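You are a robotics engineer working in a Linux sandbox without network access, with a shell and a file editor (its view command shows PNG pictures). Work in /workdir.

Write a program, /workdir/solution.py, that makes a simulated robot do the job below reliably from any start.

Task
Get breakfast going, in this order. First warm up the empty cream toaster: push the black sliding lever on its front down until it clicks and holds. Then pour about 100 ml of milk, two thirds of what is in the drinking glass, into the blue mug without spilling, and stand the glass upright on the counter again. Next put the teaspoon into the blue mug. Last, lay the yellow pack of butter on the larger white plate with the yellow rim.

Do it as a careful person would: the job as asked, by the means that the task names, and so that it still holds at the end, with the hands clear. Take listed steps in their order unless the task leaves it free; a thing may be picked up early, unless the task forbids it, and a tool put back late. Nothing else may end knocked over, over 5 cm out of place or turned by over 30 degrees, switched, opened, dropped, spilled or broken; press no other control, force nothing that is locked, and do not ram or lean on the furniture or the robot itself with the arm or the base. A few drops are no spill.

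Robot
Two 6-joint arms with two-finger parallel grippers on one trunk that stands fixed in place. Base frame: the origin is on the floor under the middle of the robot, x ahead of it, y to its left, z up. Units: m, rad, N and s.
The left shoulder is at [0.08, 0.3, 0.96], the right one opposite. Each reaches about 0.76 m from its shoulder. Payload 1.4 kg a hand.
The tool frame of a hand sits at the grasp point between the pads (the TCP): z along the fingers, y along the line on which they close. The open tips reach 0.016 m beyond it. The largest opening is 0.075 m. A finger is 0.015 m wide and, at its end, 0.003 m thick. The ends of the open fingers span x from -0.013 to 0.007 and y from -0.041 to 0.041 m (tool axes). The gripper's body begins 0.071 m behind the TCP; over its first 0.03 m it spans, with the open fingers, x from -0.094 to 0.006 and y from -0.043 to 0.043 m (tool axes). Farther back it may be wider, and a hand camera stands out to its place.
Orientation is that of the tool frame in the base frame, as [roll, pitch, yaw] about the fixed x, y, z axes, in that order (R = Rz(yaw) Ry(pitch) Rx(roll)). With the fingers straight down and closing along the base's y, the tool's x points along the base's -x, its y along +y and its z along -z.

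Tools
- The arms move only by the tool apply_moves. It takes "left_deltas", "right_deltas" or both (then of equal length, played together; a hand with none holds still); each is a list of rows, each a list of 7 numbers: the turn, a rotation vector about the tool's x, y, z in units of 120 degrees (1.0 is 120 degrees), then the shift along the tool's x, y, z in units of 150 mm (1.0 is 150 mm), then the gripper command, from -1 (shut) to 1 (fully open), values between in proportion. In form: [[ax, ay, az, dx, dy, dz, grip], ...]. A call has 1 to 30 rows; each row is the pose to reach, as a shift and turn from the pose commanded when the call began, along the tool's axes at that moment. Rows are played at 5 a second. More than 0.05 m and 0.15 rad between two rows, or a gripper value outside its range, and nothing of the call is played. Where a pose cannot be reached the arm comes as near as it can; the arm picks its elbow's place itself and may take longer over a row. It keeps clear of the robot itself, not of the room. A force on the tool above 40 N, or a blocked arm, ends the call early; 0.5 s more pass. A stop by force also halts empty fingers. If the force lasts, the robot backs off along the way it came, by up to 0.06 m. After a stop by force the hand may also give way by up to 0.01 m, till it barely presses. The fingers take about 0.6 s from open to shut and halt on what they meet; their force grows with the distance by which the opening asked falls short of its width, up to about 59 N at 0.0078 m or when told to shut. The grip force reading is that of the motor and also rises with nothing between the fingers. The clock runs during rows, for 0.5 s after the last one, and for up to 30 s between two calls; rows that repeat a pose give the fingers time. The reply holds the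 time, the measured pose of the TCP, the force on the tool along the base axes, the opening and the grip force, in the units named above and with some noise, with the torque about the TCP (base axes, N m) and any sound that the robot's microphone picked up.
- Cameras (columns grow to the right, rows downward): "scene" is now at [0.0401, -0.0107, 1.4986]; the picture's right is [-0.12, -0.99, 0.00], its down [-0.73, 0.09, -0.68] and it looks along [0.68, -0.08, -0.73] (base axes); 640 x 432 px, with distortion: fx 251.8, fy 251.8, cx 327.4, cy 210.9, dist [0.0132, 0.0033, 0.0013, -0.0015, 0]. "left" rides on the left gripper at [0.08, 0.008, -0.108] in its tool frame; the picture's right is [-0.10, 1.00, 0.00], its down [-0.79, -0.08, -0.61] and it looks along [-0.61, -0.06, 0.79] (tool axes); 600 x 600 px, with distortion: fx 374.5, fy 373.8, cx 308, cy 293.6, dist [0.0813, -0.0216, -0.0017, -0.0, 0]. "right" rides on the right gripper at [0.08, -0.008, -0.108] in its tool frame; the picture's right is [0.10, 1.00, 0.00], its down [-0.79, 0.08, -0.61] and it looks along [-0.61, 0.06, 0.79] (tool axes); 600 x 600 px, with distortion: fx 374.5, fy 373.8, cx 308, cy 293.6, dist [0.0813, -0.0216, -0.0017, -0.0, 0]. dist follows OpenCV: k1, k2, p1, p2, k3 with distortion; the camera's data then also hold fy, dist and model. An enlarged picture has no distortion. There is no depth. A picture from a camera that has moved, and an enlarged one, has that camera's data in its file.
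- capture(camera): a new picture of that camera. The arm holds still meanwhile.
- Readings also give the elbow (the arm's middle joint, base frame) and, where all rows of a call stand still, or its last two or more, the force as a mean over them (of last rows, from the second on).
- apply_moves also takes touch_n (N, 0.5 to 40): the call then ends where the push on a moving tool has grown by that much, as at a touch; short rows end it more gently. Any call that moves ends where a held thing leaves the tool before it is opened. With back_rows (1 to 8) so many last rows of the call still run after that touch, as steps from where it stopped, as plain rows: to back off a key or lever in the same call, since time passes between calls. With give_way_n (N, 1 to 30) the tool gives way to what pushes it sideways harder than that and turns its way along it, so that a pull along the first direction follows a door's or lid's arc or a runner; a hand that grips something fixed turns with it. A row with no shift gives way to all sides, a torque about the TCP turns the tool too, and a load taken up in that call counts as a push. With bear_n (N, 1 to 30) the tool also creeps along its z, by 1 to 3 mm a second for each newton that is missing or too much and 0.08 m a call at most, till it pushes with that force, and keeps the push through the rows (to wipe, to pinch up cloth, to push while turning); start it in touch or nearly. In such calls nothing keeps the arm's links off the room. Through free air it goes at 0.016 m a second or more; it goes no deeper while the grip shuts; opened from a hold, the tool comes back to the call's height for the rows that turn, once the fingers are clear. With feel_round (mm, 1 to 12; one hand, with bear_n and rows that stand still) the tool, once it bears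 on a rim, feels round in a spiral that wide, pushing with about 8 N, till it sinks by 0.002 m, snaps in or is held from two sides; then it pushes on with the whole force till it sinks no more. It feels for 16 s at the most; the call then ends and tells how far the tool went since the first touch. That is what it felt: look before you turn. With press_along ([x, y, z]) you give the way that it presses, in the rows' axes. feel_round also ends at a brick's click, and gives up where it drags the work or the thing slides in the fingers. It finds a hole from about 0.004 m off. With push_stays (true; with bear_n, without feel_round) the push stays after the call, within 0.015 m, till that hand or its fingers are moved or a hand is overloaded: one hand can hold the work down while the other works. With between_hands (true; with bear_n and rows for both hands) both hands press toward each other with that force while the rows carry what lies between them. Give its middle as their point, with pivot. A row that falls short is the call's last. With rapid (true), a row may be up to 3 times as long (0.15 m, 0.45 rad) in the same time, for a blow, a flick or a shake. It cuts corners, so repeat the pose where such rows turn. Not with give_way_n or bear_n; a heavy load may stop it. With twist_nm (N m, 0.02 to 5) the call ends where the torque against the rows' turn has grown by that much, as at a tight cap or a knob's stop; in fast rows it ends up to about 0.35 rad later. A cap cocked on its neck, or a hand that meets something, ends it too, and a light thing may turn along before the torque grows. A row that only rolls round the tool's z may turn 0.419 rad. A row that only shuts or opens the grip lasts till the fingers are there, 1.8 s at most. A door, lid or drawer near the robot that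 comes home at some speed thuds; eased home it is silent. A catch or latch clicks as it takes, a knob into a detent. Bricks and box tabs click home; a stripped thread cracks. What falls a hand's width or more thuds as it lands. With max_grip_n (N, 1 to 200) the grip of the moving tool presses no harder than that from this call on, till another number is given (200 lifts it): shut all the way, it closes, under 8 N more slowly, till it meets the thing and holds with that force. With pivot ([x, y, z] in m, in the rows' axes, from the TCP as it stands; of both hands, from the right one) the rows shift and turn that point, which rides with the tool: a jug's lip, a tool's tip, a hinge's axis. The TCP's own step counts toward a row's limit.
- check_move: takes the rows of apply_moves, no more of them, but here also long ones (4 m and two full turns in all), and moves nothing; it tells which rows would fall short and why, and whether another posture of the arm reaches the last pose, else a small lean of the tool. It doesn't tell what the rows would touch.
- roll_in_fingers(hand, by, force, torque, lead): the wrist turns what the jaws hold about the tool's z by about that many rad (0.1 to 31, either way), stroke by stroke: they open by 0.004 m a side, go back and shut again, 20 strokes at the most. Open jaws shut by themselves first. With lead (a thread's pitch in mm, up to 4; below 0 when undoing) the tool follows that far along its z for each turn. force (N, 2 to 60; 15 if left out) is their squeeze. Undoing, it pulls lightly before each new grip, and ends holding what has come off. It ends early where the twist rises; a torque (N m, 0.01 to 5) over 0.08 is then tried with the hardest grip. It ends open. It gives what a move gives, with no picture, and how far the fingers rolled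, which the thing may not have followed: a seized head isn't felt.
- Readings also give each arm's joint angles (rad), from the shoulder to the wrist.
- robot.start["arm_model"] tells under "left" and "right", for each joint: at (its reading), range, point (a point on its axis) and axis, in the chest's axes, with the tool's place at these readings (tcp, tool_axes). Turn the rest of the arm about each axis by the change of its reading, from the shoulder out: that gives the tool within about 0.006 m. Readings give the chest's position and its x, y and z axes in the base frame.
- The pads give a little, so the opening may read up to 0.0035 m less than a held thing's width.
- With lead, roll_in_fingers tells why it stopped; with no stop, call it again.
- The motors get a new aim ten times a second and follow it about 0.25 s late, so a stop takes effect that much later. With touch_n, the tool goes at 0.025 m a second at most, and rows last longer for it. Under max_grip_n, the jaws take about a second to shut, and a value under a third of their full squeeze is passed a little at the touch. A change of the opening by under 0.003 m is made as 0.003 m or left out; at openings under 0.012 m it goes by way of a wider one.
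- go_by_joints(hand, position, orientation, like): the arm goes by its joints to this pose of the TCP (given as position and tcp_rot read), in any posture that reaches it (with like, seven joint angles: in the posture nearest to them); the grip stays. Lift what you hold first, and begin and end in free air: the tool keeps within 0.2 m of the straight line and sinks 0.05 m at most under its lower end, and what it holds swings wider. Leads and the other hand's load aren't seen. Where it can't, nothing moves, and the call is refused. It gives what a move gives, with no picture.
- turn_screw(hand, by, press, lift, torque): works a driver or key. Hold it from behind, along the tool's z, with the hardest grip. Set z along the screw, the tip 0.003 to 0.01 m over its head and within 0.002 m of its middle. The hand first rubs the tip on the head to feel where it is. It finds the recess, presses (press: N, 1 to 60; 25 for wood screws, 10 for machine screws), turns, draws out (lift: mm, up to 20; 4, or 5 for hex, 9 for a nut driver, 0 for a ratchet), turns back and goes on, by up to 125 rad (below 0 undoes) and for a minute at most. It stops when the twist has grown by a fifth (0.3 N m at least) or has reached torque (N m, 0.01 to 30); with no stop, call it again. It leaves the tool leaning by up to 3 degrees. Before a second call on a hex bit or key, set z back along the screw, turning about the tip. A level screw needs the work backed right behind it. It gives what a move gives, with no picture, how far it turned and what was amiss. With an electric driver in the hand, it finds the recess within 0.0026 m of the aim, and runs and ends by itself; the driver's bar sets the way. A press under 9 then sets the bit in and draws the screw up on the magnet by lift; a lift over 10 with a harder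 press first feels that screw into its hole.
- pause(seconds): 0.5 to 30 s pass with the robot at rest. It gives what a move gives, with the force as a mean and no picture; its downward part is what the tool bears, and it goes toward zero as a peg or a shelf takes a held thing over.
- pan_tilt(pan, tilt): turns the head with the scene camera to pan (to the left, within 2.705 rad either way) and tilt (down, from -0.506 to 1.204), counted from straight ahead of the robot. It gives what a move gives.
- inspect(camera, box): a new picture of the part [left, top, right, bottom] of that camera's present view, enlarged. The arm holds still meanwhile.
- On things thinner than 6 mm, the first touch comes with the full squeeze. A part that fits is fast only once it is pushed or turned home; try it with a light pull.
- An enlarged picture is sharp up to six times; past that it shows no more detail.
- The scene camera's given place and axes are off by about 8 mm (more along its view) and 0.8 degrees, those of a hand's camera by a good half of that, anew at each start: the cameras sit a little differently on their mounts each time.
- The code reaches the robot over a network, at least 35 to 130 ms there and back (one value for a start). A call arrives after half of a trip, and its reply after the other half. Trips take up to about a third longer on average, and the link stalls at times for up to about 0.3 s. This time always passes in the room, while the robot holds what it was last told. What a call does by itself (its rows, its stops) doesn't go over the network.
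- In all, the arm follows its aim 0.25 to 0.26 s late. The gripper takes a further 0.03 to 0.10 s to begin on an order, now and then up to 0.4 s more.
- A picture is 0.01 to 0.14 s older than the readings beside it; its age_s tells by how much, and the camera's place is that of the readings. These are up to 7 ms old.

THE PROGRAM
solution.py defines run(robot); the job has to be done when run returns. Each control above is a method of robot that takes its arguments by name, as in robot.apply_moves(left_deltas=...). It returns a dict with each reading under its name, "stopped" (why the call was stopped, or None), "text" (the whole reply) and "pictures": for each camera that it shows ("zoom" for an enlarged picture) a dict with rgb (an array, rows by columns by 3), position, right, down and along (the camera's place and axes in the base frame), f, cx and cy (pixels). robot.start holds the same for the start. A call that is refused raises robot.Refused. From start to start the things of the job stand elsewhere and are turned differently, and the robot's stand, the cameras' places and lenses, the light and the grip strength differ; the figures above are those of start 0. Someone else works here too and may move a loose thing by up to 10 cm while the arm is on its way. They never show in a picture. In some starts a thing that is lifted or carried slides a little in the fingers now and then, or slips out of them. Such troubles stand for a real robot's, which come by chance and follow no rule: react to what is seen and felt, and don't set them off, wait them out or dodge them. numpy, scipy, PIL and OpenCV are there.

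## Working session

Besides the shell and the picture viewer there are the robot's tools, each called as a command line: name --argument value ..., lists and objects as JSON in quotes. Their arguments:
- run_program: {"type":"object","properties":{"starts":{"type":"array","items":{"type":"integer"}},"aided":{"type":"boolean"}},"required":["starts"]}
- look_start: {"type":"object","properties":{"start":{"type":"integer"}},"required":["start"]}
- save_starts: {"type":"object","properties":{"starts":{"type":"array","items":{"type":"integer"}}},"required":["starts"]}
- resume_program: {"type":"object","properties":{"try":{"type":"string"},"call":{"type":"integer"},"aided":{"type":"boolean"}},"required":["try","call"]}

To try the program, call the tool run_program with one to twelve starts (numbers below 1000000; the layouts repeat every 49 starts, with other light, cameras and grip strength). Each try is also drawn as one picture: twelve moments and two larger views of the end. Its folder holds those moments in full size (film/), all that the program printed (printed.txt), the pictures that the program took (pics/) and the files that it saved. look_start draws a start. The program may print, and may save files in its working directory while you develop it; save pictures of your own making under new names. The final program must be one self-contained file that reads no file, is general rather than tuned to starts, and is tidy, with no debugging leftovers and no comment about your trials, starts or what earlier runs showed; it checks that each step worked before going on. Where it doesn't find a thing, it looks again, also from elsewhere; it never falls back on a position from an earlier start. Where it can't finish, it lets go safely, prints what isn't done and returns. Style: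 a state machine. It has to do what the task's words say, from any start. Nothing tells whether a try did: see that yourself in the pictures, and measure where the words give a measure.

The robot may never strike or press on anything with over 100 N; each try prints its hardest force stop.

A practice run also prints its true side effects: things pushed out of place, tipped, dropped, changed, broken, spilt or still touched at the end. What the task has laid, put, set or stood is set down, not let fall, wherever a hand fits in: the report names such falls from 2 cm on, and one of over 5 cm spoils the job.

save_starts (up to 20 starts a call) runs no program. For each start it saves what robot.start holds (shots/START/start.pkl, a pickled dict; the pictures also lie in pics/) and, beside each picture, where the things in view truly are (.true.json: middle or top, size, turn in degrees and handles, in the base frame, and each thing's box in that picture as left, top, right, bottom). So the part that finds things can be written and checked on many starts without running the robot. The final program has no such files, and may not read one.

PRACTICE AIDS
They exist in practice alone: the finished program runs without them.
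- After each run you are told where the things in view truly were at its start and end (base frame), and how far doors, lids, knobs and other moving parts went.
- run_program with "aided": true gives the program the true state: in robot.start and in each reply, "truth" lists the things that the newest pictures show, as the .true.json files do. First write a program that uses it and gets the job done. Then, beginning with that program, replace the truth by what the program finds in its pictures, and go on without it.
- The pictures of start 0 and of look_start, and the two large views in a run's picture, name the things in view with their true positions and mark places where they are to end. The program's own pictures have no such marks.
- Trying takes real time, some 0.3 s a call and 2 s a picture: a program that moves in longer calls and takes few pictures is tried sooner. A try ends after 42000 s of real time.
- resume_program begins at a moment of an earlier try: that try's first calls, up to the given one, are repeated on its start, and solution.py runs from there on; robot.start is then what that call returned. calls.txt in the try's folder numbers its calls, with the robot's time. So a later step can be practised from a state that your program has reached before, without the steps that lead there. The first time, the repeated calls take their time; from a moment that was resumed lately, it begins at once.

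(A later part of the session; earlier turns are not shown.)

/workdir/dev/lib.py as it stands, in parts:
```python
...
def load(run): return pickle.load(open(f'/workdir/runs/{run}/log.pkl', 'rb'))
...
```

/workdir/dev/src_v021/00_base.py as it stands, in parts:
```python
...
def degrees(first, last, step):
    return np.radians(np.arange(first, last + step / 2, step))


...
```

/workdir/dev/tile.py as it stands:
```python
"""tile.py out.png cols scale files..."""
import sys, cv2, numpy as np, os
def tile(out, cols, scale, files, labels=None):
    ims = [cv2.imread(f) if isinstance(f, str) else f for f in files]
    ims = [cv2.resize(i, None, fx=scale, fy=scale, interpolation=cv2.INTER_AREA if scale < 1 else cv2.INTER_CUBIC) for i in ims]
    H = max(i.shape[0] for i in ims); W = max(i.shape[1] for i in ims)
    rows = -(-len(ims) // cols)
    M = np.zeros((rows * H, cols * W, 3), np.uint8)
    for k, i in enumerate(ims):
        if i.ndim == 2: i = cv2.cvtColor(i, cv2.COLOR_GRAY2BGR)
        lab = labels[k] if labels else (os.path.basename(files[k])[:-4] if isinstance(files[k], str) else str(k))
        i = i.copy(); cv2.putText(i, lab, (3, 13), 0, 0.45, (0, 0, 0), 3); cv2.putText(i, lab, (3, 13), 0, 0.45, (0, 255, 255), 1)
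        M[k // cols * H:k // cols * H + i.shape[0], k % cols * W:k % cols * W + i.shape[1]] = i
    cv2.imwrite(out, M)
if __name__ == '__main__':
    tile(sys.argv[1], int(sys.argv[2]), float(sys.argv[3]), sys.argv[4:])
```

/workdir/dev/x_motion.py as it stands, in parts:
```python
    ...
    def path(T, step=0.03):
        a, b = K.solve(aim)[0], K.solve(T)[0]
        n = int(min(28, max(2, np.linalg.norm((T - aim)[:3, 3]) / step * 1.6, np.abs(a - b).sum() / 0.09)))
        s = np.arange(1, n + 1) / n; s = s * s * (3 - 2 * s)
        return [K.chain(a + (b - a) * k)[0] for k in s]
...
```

run_program --starts '[14,24,7,16,32,37,28,31]' --aided true

```text
start 14: the program ran to its end; ended at 231 s after 150 calls; force stops 1, the hardest at 44 N; side effects: none; picture: runs/021_start14/film.png
truly, at the start (base frame, m): toaster lever middle [0.811, 0.248, 1.016], slid to -0.0 (shut 0.0, open 0.076); drinking glass middle [0.565, -0.165, 0.945], turned 78.0 degrees; enamel mug middle [0.555, -0.274, 0.93], turned -172.0 degrees; breakfast counter top [0.82, -1.2, 0.89], turned -90.0 degrees; teaspoon middle [0.588, 0.274, 0.897], turned -55.0 degrees; butter pack middle [0.595, 0.405, 0.91], turned -84.0 degrees; plate middle [0.63, 0.03, 0.899], turned 0.0 degrees; toaster browning dial middle [0.705, 0.207, 0.928], turned to 100.0 degrees (shut 0.0, open 250.0); enamel mug middle [0.593, -0.574, 0.93], turned 160.0 degrees; tea drawer middle [0.731, -0.385, 0.724], slid to 0.0 (shut 0.0, open 0.359); cutlery drawer middle [0.731, 0.158, 0.724], slid to 0.0 (shut 0.0, open 0.359); kettle switch middle [0.757, -0.113, 0.928], turned to 0.0 degrees (shut 0.0, open 14.0); coffee jug middle [0.792, -0.447, 0.996], turned 176.0 degrees
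truly, at the end (base frame, m): toaster lever middle [0.811, 0.248, 1.016], slid to -0.0 (shut 0.0, open 0.076); drinking glass middle [0.571, -0.164, 0.945], turned 76.0 degrees; enamel mug middle [0.555, -0.274, 0.93], turned -172.0 degrees; teaspoon middle [0.644, 0.199, 0.897], turned -63.0 degrees; butter pack middle [0.595, 0.405, 0.91], turned -84.0 degrees; plate middle [0.63, 0.03, 0.899], turned 0.0 degrees; enamel mug middle [0.593, -0.574, 0.93], turned 160.0 degrees
truly, parts that move: toaster lever slides from 0 (shut) to 76 (open) mm: -0 at the start, -0 to 75.5 on the way, -0 at the end; toaster browning dial turns from 0 (shut) to 250 (open) degrees: 100 at the start, 100 to 100 on the way, 100 at the end; tea drawer slides from 0 (shut) to 359 (open) mm: 0 at the start, 0 to 0 on the way, 0 at the end; cutlery drawer slides from 0 (shut) to 359 (open) mm: 0 at the start, 0 to 0 on the way, 0 at the end; kettle switch turns from 0 (shut) to 14 (open) degrees: 0 at the start, 0 to 0 on the way, 0 at the end; toaster cancel button slides from 0 (shut) to 2 (open) mm: -0 at the start, -0 to -0 on the way, -0 at the end; kettle lid turns from 0 (shut) to 82 (open) degrees: -0 at the start, -0 to -0 on the way, -0 at the end; coffee machine switch turns from -7 (shut) to 7 (open) degrees: -7 at the start, -7 to -7 on the way, -7 at the end
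[32 stopped: stopped in row 5 (left hand): the force on the tool passed its limit at 44 N (the readings are from after the stop); the commanded pose is now the measured one] press_lever: the left arm fell short: stopped in row 5 (left hand): the force on the tool passed its limit at 44 N (the readings are from after the stop); the commanded pose is now the measured one
glass 65.4 twice(3,3) slid 7 slid 9 left 59/53 slid 8 dark 18 [86 heard: pop] take_spoon: the spoon is not seen where it was
dark 17 take_spoon: the fingers missed the spoon
dark 16 take_spoon: the fingers missed the spoon
dark 17 take_spoon: there is no way to take the spoon
dark 19 take_spoon: there is no way to take the spoon
dark 19 take_spoon: there is no way to take the spoon
dark 17 Not done: put the teaspoon into the mug
Not done: lay the butter on the plate
lost 3/24

start 24: the program ran to its end; ended at 335 s after 178 calls; force stops 0; side effects: none; picture: runs/021_start24/film.png
truly, at the start (base frame, m): toaster lever middle [0.811, 0.248, 1.016], slid to -0.0 (shut 0.0, open 0.076); drinking glass middle [0.543, -0.25, 0.945], turned 103.0 degrees; enamel mug middle [0.662, -0.239, 0.93], turned 178.0 degrees; teaspoon middle [0.553, 0.242, 0.897], turned 72.0 degrees; butter pack middle [0.644, 0.349, 0.91], turned -92.0 degrees; plate middle [0.63, 0.03, 0.899], turned 0.0 degrees; toaster browning dial middle [0.705, 0.207, 0.928], turned to 100.0 degrees (shut 0.0, open 250.0); enamel mug middle [0.593, -0.574, 0.93], turned 160.0 degrees; tea drawer middle [0.731, -0.385, 0.724], slid to 0.0 (shut 0.0, open 0.359); cutlery drawer middle [0.731, 0.158, 0.724], slid to 0.0 (shut 0.0, open 0.359); kettle switch middle [0.757, -0.113, 0.928], turned to 0.0 degrees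 (shut 0.0, open 14.0); coffee jug middle [0.792, -0.447, 0.996], turned 176.0 degrees
truly, at the end (base frame, m): toaster lever middle [0.811, 0.248, 1.016], slid to -0.0 (shut 0.0, open 0.076); drinking glass middle [0.542, -0.251, 0.945], turned 102.0 degrees; enamel mug middle [0.662, -0.239, 0.93], turned 179.0 degrees; teaspoon middle [0.668, -0.237, 0.948], turned -19.0 degrees; butter pack middle [0.635, 0.033, 0.914], turned 151.0 degrees; plate middle [0.63, 0.03, 0.899], turned 0.0 degrees; enamel mug middle [0.593, -0.574, 0.93], turned 160.0 degrees
truly, parts that move: toaster lever slides from 0 (shut) to 76 (open) mm: -0 at the start, -0 to 76 on the way, -0 at the end; toaster browning dial turns from 0 (shut) to 250 (open) degrees: 100 at the start, 100 to 100 on the way, 100 at the end; tea drawer slides from 0 (shut) to 359 (open) mm: 0 at the start, 0 to 0 on the way, 0 at the end; cutlery drawer slides from 0 (shut) to 359 (open) mm: 0 at the start, 0 to 0 on the way, 0 at the end; kettle switch turns from 0 (shut) to 14 (open) degrees: 0 at the start, 0 to 0 on the way, 0 at the end; toaster cancel button slides from 0 (shut) to 2 (open) mm: -0 at the start, -0 to -0 on the way, -0 at the end; kettle lid turns from 0 (shut) to 82 (open) degrees: -0 at the start, -0 to -0 on the way, -0 at the end; coffee machine switch turns from -7 (shut) to 7 (open) degrees: -7 at the start, -7 to -7 on the way, -7 at the end
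glass 67.6 slid 8 left 52/53 slid 8 dark 10 spoon 4.8 pass 2.8 dark 53 turned butter 63.2 lost 6/34

start 7: the program ran to its end; ended at 298 s after 162 calls; force stops 0; side effects: toaster was pushed out of place; picture: runs/021_start7/film.png
truly, at the start (base frame, m): toaster lever middle [0.811, 0.148, 1.016], slid to -0.0 (shut 0.0, open 0.076); drinking glass middle [0.551, -0.257, 0.945], turned 114.0 degrees; enamel mug middle [0.68, -0.337, 0.93], turned -69.0 degrees; teaspoon middle [0.562, 0.102, 0.897], turned -15.0 degrees; butter pack middle [0.561, 0.298, 0.91], turned -142.0 degrees; plate middle [0.63, -0.07, 0.899], turned 0.0 degrees; toaster browning dial middle [0.705, 0.107, 0.928], turned to 100.0 degrees (shut 0.0, open 250.0); kettle switch middle [0.757, -0.213, 0.928], turned to 0.0 degrees (shut 0.0, open 14.0); tea drawer middle [0.731, -0.485, 0.724], slid to 0.0 (shut 0.0, open 0.359); enamel mug middle [0.593, -0.674, 0.93], turned 160.0 degrees; cutlery drawer middle [0.731, 0.058, 0.724], slid to 0.0 (shut 0.0, open 0.359)
truly, at the end (base frame, m): toaster lever middle [0.795, 0.212, 1.016], slid to -0.0 (shut 0.0, open 0.076); drinking glass middle [0.55, -0.256, 0.945], turned 114.0 degrees; enamel mug middle [0.68, -0.337, 0.93], turned -69.0 degrees; teaspoon middle [0.654, -0.326, 0.952], turned -11.0 degrees; butter pack middle [0.632, -0.065, 0.914], turned 150.0 degrees; plate middle [0.63, -0.07, 0.899], turned 0.0 degrees; enamel mug middle [0.593, -0.674, 0.93], turned 160.0 degrees
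truly, parts that move: toaster lever slides from 0 (shut) to 76 (open) mm: -0 at the start, -0 to 76 on the way, -0 at the end; toaster browning dial turns from 0 (shut) to 250 (open) degrees: 100 at the start, 100 to 100 on the way, 100 at the end; kettle switch turns from 0 (shut) to 14 (open) degrees: 0 at the start, 0 to 0 on the way, 0 at the end; tea drawer slides from 0 (shut) to 359 (open) mm: 0 at the start, 0 to 0 on the way, 0 at the end; cutlery drawer slides from 0 (shut) to 359 (open) mm: 0 at the start, 0 to 0 on the way, 0 at the end; toaster cancel button slides from 0 (shut) to 2 (open) mm: -0 at the start, -0 to -0 on the way, -0 at the end; kettle lid turns from 0 (shut) to 82 (open) degrees: -0 at the start, -0 to -0 on the way, -0 at the end; coffee machine lid turns from 0 (shut) to 100 (open) degrees: -0 at the start, -0 to -0 on the way, -0 at the end
[39 stopped: stopped in row 5 (left hand): the arm was blocked (hand on something outside); the commanded pose is now the measured one] press_lever: the left arm fell short: stopped in row 5 (left hand): the arm was blocked (hand on something outside); the commanded pose is now the measured one
glass 64.7 left 51/53 [85 heard: pop] dark 3 spoon 4.8 pass 2.7 dark 90 butter 60.7 lost 4/31

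start 16: the program ran to its end; ended at 450 s after 270 calls; force stops 2, the hardest at 188 N; side effects: spilled 15 ml or g; something was spilt; picture: runs/021_start16/film.png
truly, at the start (base frame, m): toaster lever middle [0.811, 0.198, 1.016], slid to -0.0 (shut 0.0, open 0.076); drinking glass middle [0.539, -0.204, 0.945], turned 175.0 degrees; enamel mug middle [0.668, -0.291, 0.93], turned -103.0 degrees; breakfast counter top [0.82, -1.25, 0.89], turned -90.0 degrees; teaspoon middle [0.594, 0.216, 0.897], turned -20.0 degrees; butter pack middle [0.618, 0.359, 0.91], turned 152.0 degrees; plate middle [0.63, -0.02, 0.899], turned 0.0 degrees; toaster browning dial middle [0.705, 0.157, 0.928], turned to 100.0 degrees (shut 0.0, open 250.0); kettle switch middle [0.757, -0.163, 0.928], turned to 0.0 degrees (shut 0.0, open 14.0); enamel mug middle [0.593, -0.624, 0.93], turned 160.0 degrees; tea drawer middle [0.731, -0.435, 0.724], slid to 0.0 (shut 0.0, open 0.359); cutlery drawer middle [0.731, 0.108, 0.724], slid to 0.0 (shut 0.0, open 0.359)
truly, at the end (base frame, m): toaster lever middle [0.811, 0.198, 1.016], slid to -0.0 (shut 0.0, open 0.076); drinking glass middle [0.545, -0.199, 0.945], turned 180.0 degrees; enamel mug middle [0.668, -0.291, 0.93], turned -103.0 degrees; teaspoon middle [0.68, -0.253, 0.952], turned -109.0 degrees; butter pack middle [0.579, 0.286, 0.91], turned 150.0 degrees; plate middle [0.63, -0.02, 0.899], turned 0.0 degrees; enamel mug middle [0.593, -0.624, 0.93], turned 160.0 degrees
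truly, parts that move: toaster lever slides from 0 (shut) to 76 (open) mm: -0 at the start, -0 to 75.4 on the way, -0 at the end; toaster browning dial turns from 0 (shut) to 250 (open) degrees: 100 at the start, 100 to 100 on the way, 100 at the end; kettle switch turns from 0 (shut) to 14 (open) degrees: 0 at the start, 0 to 0 on the way, 0 at the end; tea drawer slides from 0 (shut) to 359 (open) mm: 0 at the start, 0 to 0 on the way, 0 at the end; cutlery drawer slides from 0 (shut) to 359 (open) mm: 0 at the start, 0 to 0 on the way, 0 at the end; toaster cancel button slides from 0 (shut) to 2 (open) mm: -0 at the start, -0 to -0 on the way, -0 at the end; kettle lid turns from 0 (shut) to 82 (open) degrees: -0 at the start, -0 to -0 on the way, -0 at the end; coffee machine switch turns from -7 (shut) to 7 (open) degrees: -7 at the start, -7 to -7 on the way, -7 at the end
[32 stopped: stopped in row 5 (left hand): the force on the tool passed its limit at 40 N (the readings are from after the stop); the commanded pose is now the measured one] press_lever: the left arm fell short: stopped in row 5 (left hand): the force on the tool passed its limit at 40 N (the readings are from after the stop); the commanded pose is now the measured one
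glass 67.8 slid 8 slid 33 slid None pour_milk: the glass is not as expected in the fingers
recover: the right arm fell short: it is held up or out of its reach
recover: the right arm fell short: it is held up or out of its reach
recover: the right arm fell short: it is held up or out of its reach
[92 heard: pop] recover: the right arm fell short: it is held up or out of its reach
[100 stopped: stopped in row 2 (right hand): the force on the tool passed its limit at 188 N (the readings are from after the stop); the commanded pose is now the measured one] recover: the right arm fell short: stopped in row 2 (right hand): the force on the tool passed its limit at 188 N (the readings are from after the stop); the commanded pose is now the measured one
dark 2 spoon 4.7 pass 2.9 dark 2 take_spoon: the spoon is not seen where it was
dark 3 take_spoon: the fingers missed the spoon
dark 3 take_spoon: the fingers missed the spoon
dark 6 take_spoon: the fingers missed the spoon
dark 3 take_spoon: the fingers missed the spoon
dark 4 Not done: put the teaspoon into the mug
Not done: lay the butter on the plate
lost 12/41

start 32: the program ran to its end; ended at 329 s after 173 calls; force stops 1, the hardest at 40 N; side effects: none; picture: runs/021_start32/film.png
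truly, at the start (base frame, m): toaster lever middle [0.761, 0.198, 1.016], slid to -0.0 (shut 0.0, open 0.076); drinking glass middle [0.569, -0.208, 0.945], turned 170.0 degrees; enamel mug middle [0.599, -0.341, 0.93], turned 74.0 degrees; teaspoon middle [0.503, 0.195, 0.897], turned -146.0 degrees; butter pack middle [0.601, 0.352, 0.91], turned -91.0 degrees; plate middle [0.58, -0.02, 0.899], turned 0.0 degrees; toaster browning dial middle [0.655, 0.157, 0.928], turned to 100.0 degrees (shut 0.0, open 250.0); kettle switch middle [0.707, -0.163, 0.928], turned to 0.0 degrees (shut 0.0, open 14.0); tea drawer middle [0.681, -0.435, 0.724], slid to 0.0 (shut 0.0, open 0.359); enamel mug middle [0.543, -0.624, 0.93], turned 160.0 degrees; cutlery drawer middle [0.681, 0.108, 0.724], slid to 0.0 (shut 0.0, open 0.359); toaster middle [0.792, 0.201, 0.985], turned -84.0 degrees; coffee jug middle [0.742, -0.497, 0.996], turned 176.0 degrees; kettle middle [0.807, -0.163, 1.004], turned -104.0 degrees; kettle base middle [0.814, -0.133, 0.901], turned -104.0 degrees
truly, at the end (base frame, m): toaster lever middle [0.761, 0.198, 1.016], slid to -0.0 (shut 0.0, open 0.076); drinking glass middle [0.577, -0.205, 0.945], turned 171.0 degrees; enamel mug middle [0.599, -0.341, 0.93], turned 75.0 degrees; teaspoon middle [0.608, -0.362, 0.948], turned -179.0 degrees; butter pack middle [0.579, -0.02, 0.914], turned -31.0 degrees; plate middle [0.58, -0.02, 0.899], turned 0.0 degrees; enamel mug middle [0.543, -0.624, 0.93], turned 160.0 degrees
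truly, parts that move: toaster lever slides from 0 (shut) to 76 (open) mm: -0 at the start, -0 to 75.4 on the way, -0 at the end; toaster browning dial turns from 0 (shut) to 250 (open) degrees: 100 at the start, 100 to 100 on the way, 100 at the end; kettle switch turns from 0 (shut) to 14 (open) degrees: 0 at the start, 0 to 0 on the way, 0 at the end; tea drawer slides from 0 (shut) to 359 (open) mm: 0 at the start, 0 to 0 on the way, 0 at the end; cutlery drawer slides from 0 (shut) to 359 (open) mm: 0 at the start, 0 to 0 on the way, 0 at the end; coffee machine switch turns from -7 (shut) to 7 (open) degrees: -7 at the start, -7 to -7 on the way, -7 at the end; toaster cancel button slides from 0 (shut) to 2 (open) mm: -0 at the start, -0 to -0 on the way, -0 at the end; kettle lid turns from 0 (shut) to 82 (open) degrees: -0 at the start, -0 to -0 on the way, -0 at the end
[32 stopped: stopped in row 4 (left hand): the force on the tool passed its limit at 40 N (the readings are from after the stop); the commanded pose is now the measured one] press_lever: the left arm fell short: stopped in row 4 (left hand): the force on the tool passed its limit at 40 N (the readings are from after the stop); the commanded pose is now the measured one
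glass 68.1 slid 19 left 81/53 left 51/53 slid 8 [79 heard: pop] dark 16 spoon 5.4 pass 2.4 dark 252 turn_butter: the butter is not seen where it was
butter 65.1 lost 1/36

start 37: the program ran to its end; ended at 455 s after 237 calls; force stops 0; side effects: none; picture: runs/021_start37/film.png
truly, at the start (base frame, m): toaster lever middle [0.811, 0.248, 1.016], slid to -0.0 (shut 0.0, open 0.076); drinking glass middle [0.592, -0.177, 0.945], turned -154.0 degrees; enamel mug middle [0.551, -0.314, 0.93], turned -21.0 degrees; breakfast counter top [0.82, -1.2, 0.89], turned -90.0 degrees; teaspoon middle [0.606, 0.275, 0.897], turned -15.0 degrees; butter pack middle [0.606, 0.38, 0.91], turned 139.0 degrees; plate middle [0.63, 0.03, 0.899], turned 0.0 degrees; toaster browning dial middle [0.705, 0.207, 0.928], turned to 100.0 degrees (shut 0.0, open 250.0); cutlery drawer middle [0.731, 0.158, 0.724], slid to 0.0 (shut 0.0, open 0.359); enamel mug middle [0.593, -0.574, 0.93], turned 160.0 degrees; mint tea box middle [0.714, -0.238, 0.727], turned -88.0 degrees
truly, at the end (base frame, m): toaster lever middle [0.811, 0.248, 1.016], slid to -0.0 (shut 0.0, open 0.076); drinking glass middle [0.593, -0.176, 0.945], turned -148.0 degrees; enamel mug middle [0.551, -0.314, 0.93], turned -21.0 degrees; breakfast counter top [0.82, -1.2, 0.89], turned -90.0 degrees; teaspoon middle [0.555, -0.301, 0.954], turned 175.0 degrees; butter pack middle [0.628, 0.031, 0.914], turned 160.0 degrees; plate middle [0.63, 0.03, 0.899], turned 0.0 degrees; enamel mug middle [0.593, -0.574, 0.93], turned 160.0 degrees
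truly, parts that move: toaster lever slides from 0 (shut) to 76 (open) mm: -0 at the start, -0 to 76 on the way, -0 at the end; toaster browning dial turns from 0 (shut) to 250 (open) degrees: 100 at the start, 100 to 100 on the way, 100 at the end; cutlery drawer slides from 0 (shut) to 359 (open) mm: 0 at the start, 0 to 0 on the way, 0 at the end; kettle switch turns from 0 (shut) to 14 (open) degrees: 0 at the start, 0 to 0 on the way, 0 at the end; kettle lid turns from 0 (shut) to 82 (open) degrees: -0 at the start, -0 to -0 on the way, -0 at the end; toaster cancel button slides from 0 (shut) to 2 (open) mm: -0 at the start, -0 to -0 on the way, -0 at the end; coffee machine switch turns from -7 (shut) to 7 (open) degrees: -7 at the start, -7 to -7 on the way, -7 at the end; tea drawer slides from 0 (shut) to 359 (open) mm: 0 at the start, 0 to 0 on the way, 0 at the end
survey: the spoon is not to be seen
survey: the spoon is not to be seen
glass 67.5 left 56/52 [161 heard: pop] dark 65 spoon 4.9 pass 3.1 dark 113 butter 60.7 lost 3/43

start 28: the program ran to its end; ended at 282 s after 150 calls; force stops 0; side effects: none; picture: runs/021_start28/film.png
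truly, at the start (base frame, m): toaster lever middle [0.761, 0.248, 1.016], slid to -0.0 (shut 0.0, open 0.076); drinking glass middle [0.538, -0.198, 0.945], turned 73.0 degrees; enamel mug middle [0.527, -0.332, 0.93], turned 62.0 degrees; teaspoon middle [0.528, 0.221, 0.897], turned -161.0 degrees; butter pack middle [0.523, 0.376, 0.91], turned -83.0 degrees; plate middle [0.58, 0.03, 0.899], turned 0.0 degrees; toaster browning dial middle [0.655, 0.207, 0.928], turned to 100.0 degrees (shut 0.0, open 250.0); cutlery drawer middle [0.681, 0.158, 0.724], slid to 0.0 (shut 0.0, open 0.359); enamel mug middle [0.543, -0.574, 0.93], turned 160.0 degrees; toaster middle [0.792, 0.251, 0.985], turned -84.0 degrees; tea drawer middle [0.681, -0.385, 0.724], slid to 0.0 (shut 0.0, open 0.359); coffee machine switch middle [0.681, -0.501, 0.908], turned to -7.0 degrees (shut -7.0, open 7.0); kettle switch middle [0.707, -0.113, 0.928], turned to 0.0 degrees (shut 0.0, open 14.0)
truly, at the end (base frame, m): toaster lever middle [0.761, 0.248, 1.016], slid to -0.0 (shut 0.0, open 0.076); drinking glass middle [0.541, -0.198, 0.945], turned 73.0 degrees; enamel mug middle [0.527, -0.332, 0.93], turned 62.0 degrees; teaspoon middle [0.532, -0.35, 0.948], turned -170.0 degrees; butter pack middle [0.58, 0.031, 0.914], turned 150.0 degrees; plate middle [0.58, 0.03, 0.899], turned 0.0 degrees; enamel mug middle [0.543, -0.574, 0.93], turned 160.0 degrees; slice of bread middle [0.53, -0.831, 0.897]; coffee machine switch middle [0.681, -0.501, 0.908], turned to -7.0 degrees (shut -7.0, open 7.0)
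truly, parts that move: toaster lever slides from 0 (shut) to 76 (open) mm: -0 at the start, -0 to 76 on the way, -0 at the end; toaster browning dial turns from 0 (shut) to 250 (open) degrees: 100 at the start, 100 to 100 on the way, 100 at the end; cutlery drawer slides from 0 (shut) to 359 (open) mm: 0 at the start, 0 to 0 on the way, 0 at the end; tea drawer slides from 0 (shut) to 359 (open) mm: 0 at the start, 0 to 0 on the way, 0 at the end; coffee machine switch turns from -7 (shut) to 7 (open) degrees: -7 at the start, -7 to -7 on the way, -7 at the end; kettle switch turns from 0 (shut) to 14 (open) degrees: 0 at the start, 0 to 0 on the way, 0 at the end; toaster cancel button slides from 0 (shut) to 2 (open) mm: -0 at the start, -0 to -0 on the way, -0 at the end; kettle lid turns from 0 (shut) to 82 (open) degrees: -0 at the start, -0 to -0 on the way, -0 at the end
glass 67.2 left 58/53 dark 45 spoon 5.3 pass 2.4 dark 247 butter 65.5 lost 1/31

start 31: the program ran to its end; ended at 374 s after 182 calls; force stops 0; side effects: none; picture: runs/021_start31/film.png
truly, at the start (base frame, m): toaster lever middle [0.761, 0.198, 1.016], slid to -0.0 (shut 0.0, open 0.076); drinking glass middle [0.633, -0.212, 0.945], turned -87.0 degrees; enamel mug middle [0.488, -0.378, 0.93], turned 92.0 degrees; breakfast counter top [0.77, -1.25, 0.89], turned -90.0 degrees; teaspoon middle [0.57, 0.184, 0.897], turned 42.0 degrees; butter pack middle [0.582, 0.335, 0.91], turned 105.0 degrees; plate middle [0.58, -0.02, 0.899], turned 0.0 degrees; toaster browning dial middle [0.655, 0.157, 0.928], turned to 100.0 degrees (shut 0.0, open 250.0); cutlery drawer middle [0.681, 0.108, 0.724], slid to 0.0 (shut 0.0, open 0.359); enamel mug middle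 [0.543, -0.624, 0.93], turned 160.0 degrees; toaster middle [0.792, 0.201, 0.985], turned -84.0 degrees; kettle switch middle [0.707, -0.163, 0.928], turned to 0.0 degrees (shut 0.0, open 14.0); tea drawer middle [0.681, -0.435, 0.724], slid to 0.0 (shut 0.0, open 0.359)
truly, at the end (base frame, m): toaster lever middle [0.761, 0.198, 1.016], slid to -0.0 (shut 0.0, open 0.076); drinking glass middle [0.636, -0.213, 0.945], turned -88.0 degrees; enamel mug middle [0.52, -0.456, 0.93], turned 88.0 degrees; teaspoon middle [0.497, -0.473, 0.953], turned -36.0 degrees; butter pack middle [0.58, -0.018, 0.914], turned 148.0 degrees; plate middle [0.58, -0.02, 0.899], turned 0.0 degrees; enamel mug middle [0.543, -0.624, 0.93], turned 160.0 degrees; coffee machine switch middle [0.681, -0.551, 0.908], turned to -7.0 degrees (shut -7.0, open 7.0)
truly, parts that move: toaster lever slides from 0 (shut) to 76 (open) mm: -0 at the start, -0 to 76 on the way, -0 at the end; toaster browning dial turns from 0 (shut) to 250 (open) degrees: 100 at the start, 100 to 100 on the way, 100 at the end; cutlery drawer slides from 0 (shut) to 359 (open) mm: 0 at the start, 0 to 0 on the way, 0 at the end; kettle switch turns from 0 (shut) to 14 (open) degrees: 0 at the start, 0 to 0 on the way, 0 at the end; tea drawer slides from 0 (shut) to 359 (open) mm: 0 at the start, 0 to 0 on the way, 0 at the end; toaster cancel button slides from 0 (shut) to 2 (open) mm: -0 at the start, -0 to -0 on the way, -0 at the end; kettle lid turns from 0 (shut) to 82 (open) degrees: -0 at the start, -0 to -0 on the way, -0 at the end; coffee machine switch turns from -7 (shut) to 7 (open) degrees: -7 at the start, -7 to -7 on the way, -7 at the end
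glass 67.4 pour_milk: the mug is no longer where it was
[77 heard: pop] glass 67.6 left 55/53 dark 47 spoon 4.8 pass 2.6 dark 78 butter 61.6 lost 2/40
```

```bash
cd /workdir
cat > /tmp/t74.py <<'E'
import sys; sys.path.insert(0,'/workdir/dev')
from lib import *
import re
def val(t,k):
    m=re.search(k+r': (\[.*?\])',t); return np.array(eval(m.group(1))) if m else None
run,side,a,b=sys.argv[1],sys.argv[2],int(sys.argv[3]),int(sys.argv[4])
for c in pickle.load(open(f'runs/{run}/calls.pkl','rb')):
    if a<=c['n']<=b:
        t=c['text']; by=[x for x in c['by'] if x not in('g','run','<module>','play','glide','follow','<lambda>')][-2:]
        if c['name'] in('apply_moves','go_by_joints','pause') and (c['name']!='apply_moves' or side+'_deltas' in c['kw']):
            d=np.array(c['kw'].get(side+'_deltas',[[0]*7]))[-1]; r=val(t,side+'_tcp_rot'); R=Rotation.from_euler('xyz',r).as_matrix()
            print(c['n'],*by,'d',(R@d[3:6]*150).round().astype(int),'p',np.int32(1000*(val(t,side+'_position')-[0,0,0.89])),'dip %.0f'%np.degrees(np.arcsin(-R[2,2])),'F',val(t,side+'_contact_force').round().astype(int),re.search(side+r'_opening: (\S+)',t).group(1),*[l[:22] for l in t.splitlines() if 'stopped' in l or 'heard' in l])
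        else: print(c['n'],*by,c['name'])
E
python3 /tmp/t74.py 021_start14 left 15 36; echo; python3 /tmp/t74.py 021_start7 left 14 44; echo;  python3 /tmp/t74.py 021_start32 left 28 35
```

```text
15 press_lever travel d [-47 160 106] p [640 223 167] dip 29 F [ 6 -1  3] 0.0
16 look picture capture
17 press_lever settle d [-1  5  5] p [639 228 171] dip 28 F [ 4 -2  2] 0.0
18 press_lever go d [50  6 -6] p [686 235 178] dip 27 F [-8  1 -4] 0.0
19 look picture capture
20 press_lever settle d [ 2  1 -8] p [689 236 169] dip 28 F [-8  0 -3] 0.0
21 press push d [ -4   1 -26] p [694 235 163] dip 26 F [ 8 -2  5] 0.0
22 press push d [ -2   0 -15] p [695 235 160] dip 26 F [ 5 -2  5] 0.0
23 press push d [ -3   0 -17] p [693 235 153] dip 27 F [4 0 6] 0.0
24 press push d [ -1   0 -13] p [693 236 145] dip 27 F [ 5 -1  6] 0.0
25 press push d [  0   0 -13] p [694 236 142] dip 26 F [-2 -1  4] 0.0
26 press push d [ -3   0 -17] p [693 236 138] dip 27 F [0 0 7] 0.0
27 press push d [ -3   0 -16] p [692 237 129] dip 28 F [-3  0  6] 0.0
28 press push d [  1   0 -11] p [693 236 123] dip 27 F [2 0 8] 0.0
29 press push d [ -1   0 -14] p [694 236 116] dip 27 F [1 0 8] 0.0
30 press push d [  0   0 -13] p [693 236 109] dip 27 F [-2  0  9] 0.0
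31 press push d [  0   0 -13] p [694 236 105] dip 26 F [-1  0 10] 0.0
32 press push d [ -2   0 -16] p [688 236  89] dip 28 F [-2  0 -2] 0.0 stopped in row 5 (left
33 park travel d [-409    0  326] p [240 509 112] dip 78 F [2 2 0] 0.0
34 park rebase d [0 0 0] p [240 506 108] dip 78 F [2 2 4] 0.0
35 toaster_is_on zoom inspect
36 glance zoom inspect

14 press_lever grip d [0 0 0] p [554  -8  57] dip 50 F [ 2 -1  1] 0.0
15 press_lever travel d [-85 137 128] p [623 113 191] dip 22 F [-2  0 -2] 0.0
16 look picture capture
17 press_lever settle d [ 0  8 10] p [624 121 197] dip 21 F [ 1 -1 -2] 0.0
18 press_lever go d [49  6 -6] p [670 128 211] dip 20 F [-9  3 -4] 0.0
19 look picture capture
20 press_lever settle d [ 2  1 -9] p [672 129 200] dip 21 F [-12   5  -6] 0.0
21 press push d [ -1   0 -26] p [677 128 194] dip 19 F [-4  1  0] 0.0
22 press push d [  0   0 -14] p [680 126 193] dip 18 F [ 4 -1  6] 0.0
23 press push d [ -3   0 -21] p [679 127 188] dip 19 F [ 3 -2  6] 0.0
24 press push d [ -1   0 -16] p [678 127 180] dip 20 F [ 4 -2  7] 0.0
25 press push d [  1   0 -13] p [680 126 175] dip 19 F [ 6 -3  8] 0.0
26 press push d [ -1   0 -16] p [679 127 168] dip 19 F [-5  2  4] 0.0
27 press push d [  0   0 -14] p [680 127 163] dip 19 F [ 3 -2  9] 0.0
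28 press push d [ -1   0 -16] p [679 126 157] dip 19 F [-2  1  6] 0.0
29 press push d [  0   0 -14] p [679 127 151] dip 19 F [ 0 -1  9] 0.0
30 press push d [  0   0 -15] p [680 127 146] dip 19 F [ 1  0 12] 0.0
31 press push d [  0   0 -16] p [679 127 140] dip 19 F [ 2 -1 12] 0.0
32 press push d [  1   0 -14] p [679 127 134] dip 19 F [-1  0 11] 0.0
33 press push d [  0   0 -14] p [679 127 129] dip 20 F [-2  1 11] 0.0
34 press push d [ -1   0 -15] p [675 129 110] dip 22 F [ 0  0 13] 0.0
35 press push d [ 7 -2 -7] p [679 126 109] dip 19 F [-1  0 13] 0.0
36 press push d [ -2   0 -19] p [679 125 107] dip 19 F [-3  1 15] 0.0
37 press push d [ -2   0 -19] p [679 123 106] dip 19 F [-3  1 17] 0.0
38 press push d [ -2   0 -19] p [678 123 102] dip 19 F [-3  0 19] 0.0
39 press push d [  1   0 -17] p [685 122 123] dip 14 F [-9  3  0] 0.0 stopped in row 5 (left
40 park travel d [-180  223   93] p [574 400 110] dip 40 F [5 0 1] 0.0
41 park travel d [-344  -35  158] p [218 537 134] dip 70 F [2 2 1] 0.0
42 park rebase d [0 0 0] p [215 533 113] dip 70 F [3 4 3] 0.0
43 toaster_is_on zoom inspect
44 glance zoom inspect

28 press push d [  0   0 -12] p [633 184 146] dip 21 F [-1  1  6] 0.0
29 press push d [ -2   0 -15] p [632 184 138] dip 22 F [-2  0  7] 0.0
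30 press push d [  0   0 -13] p [633 185 131] dip 22 F [ 0 -2  9] 0.0
31 press push d [  0   0 -12] p [634 184 125] dip 22 F [-2  0  9] 0.0
32 press push d [ -1   0 -13] p [632 185 110] dip 23 F [-4  2  0] 0.0 stopped in row 4 (left
33 park travel d [-438   88  261] p [250 538 110] dip 73 F [ 2  0 -1] 0.0
34 park rebase d [0 0 0] p [249 534 109] dip 73 F [1 0 0] 0.0
35 toaster_is_on zoom inspect
```

```bash
cd /workdir && wc -l src/*.py && ls tries | tail -30
```

```text
   146 src/00_base.py
   208 src/10_view.py
    42 src/20_plate.py
    68 src/21_spoon.py
   210 src/22_solids.py
    46 src/23_toaster.py
   113 src/30_kin.py
   129 src/40_room.py
   304 src/50_arm.py
   261 src/60_plans.py
   482 src/70_job.py
  2009 total
```

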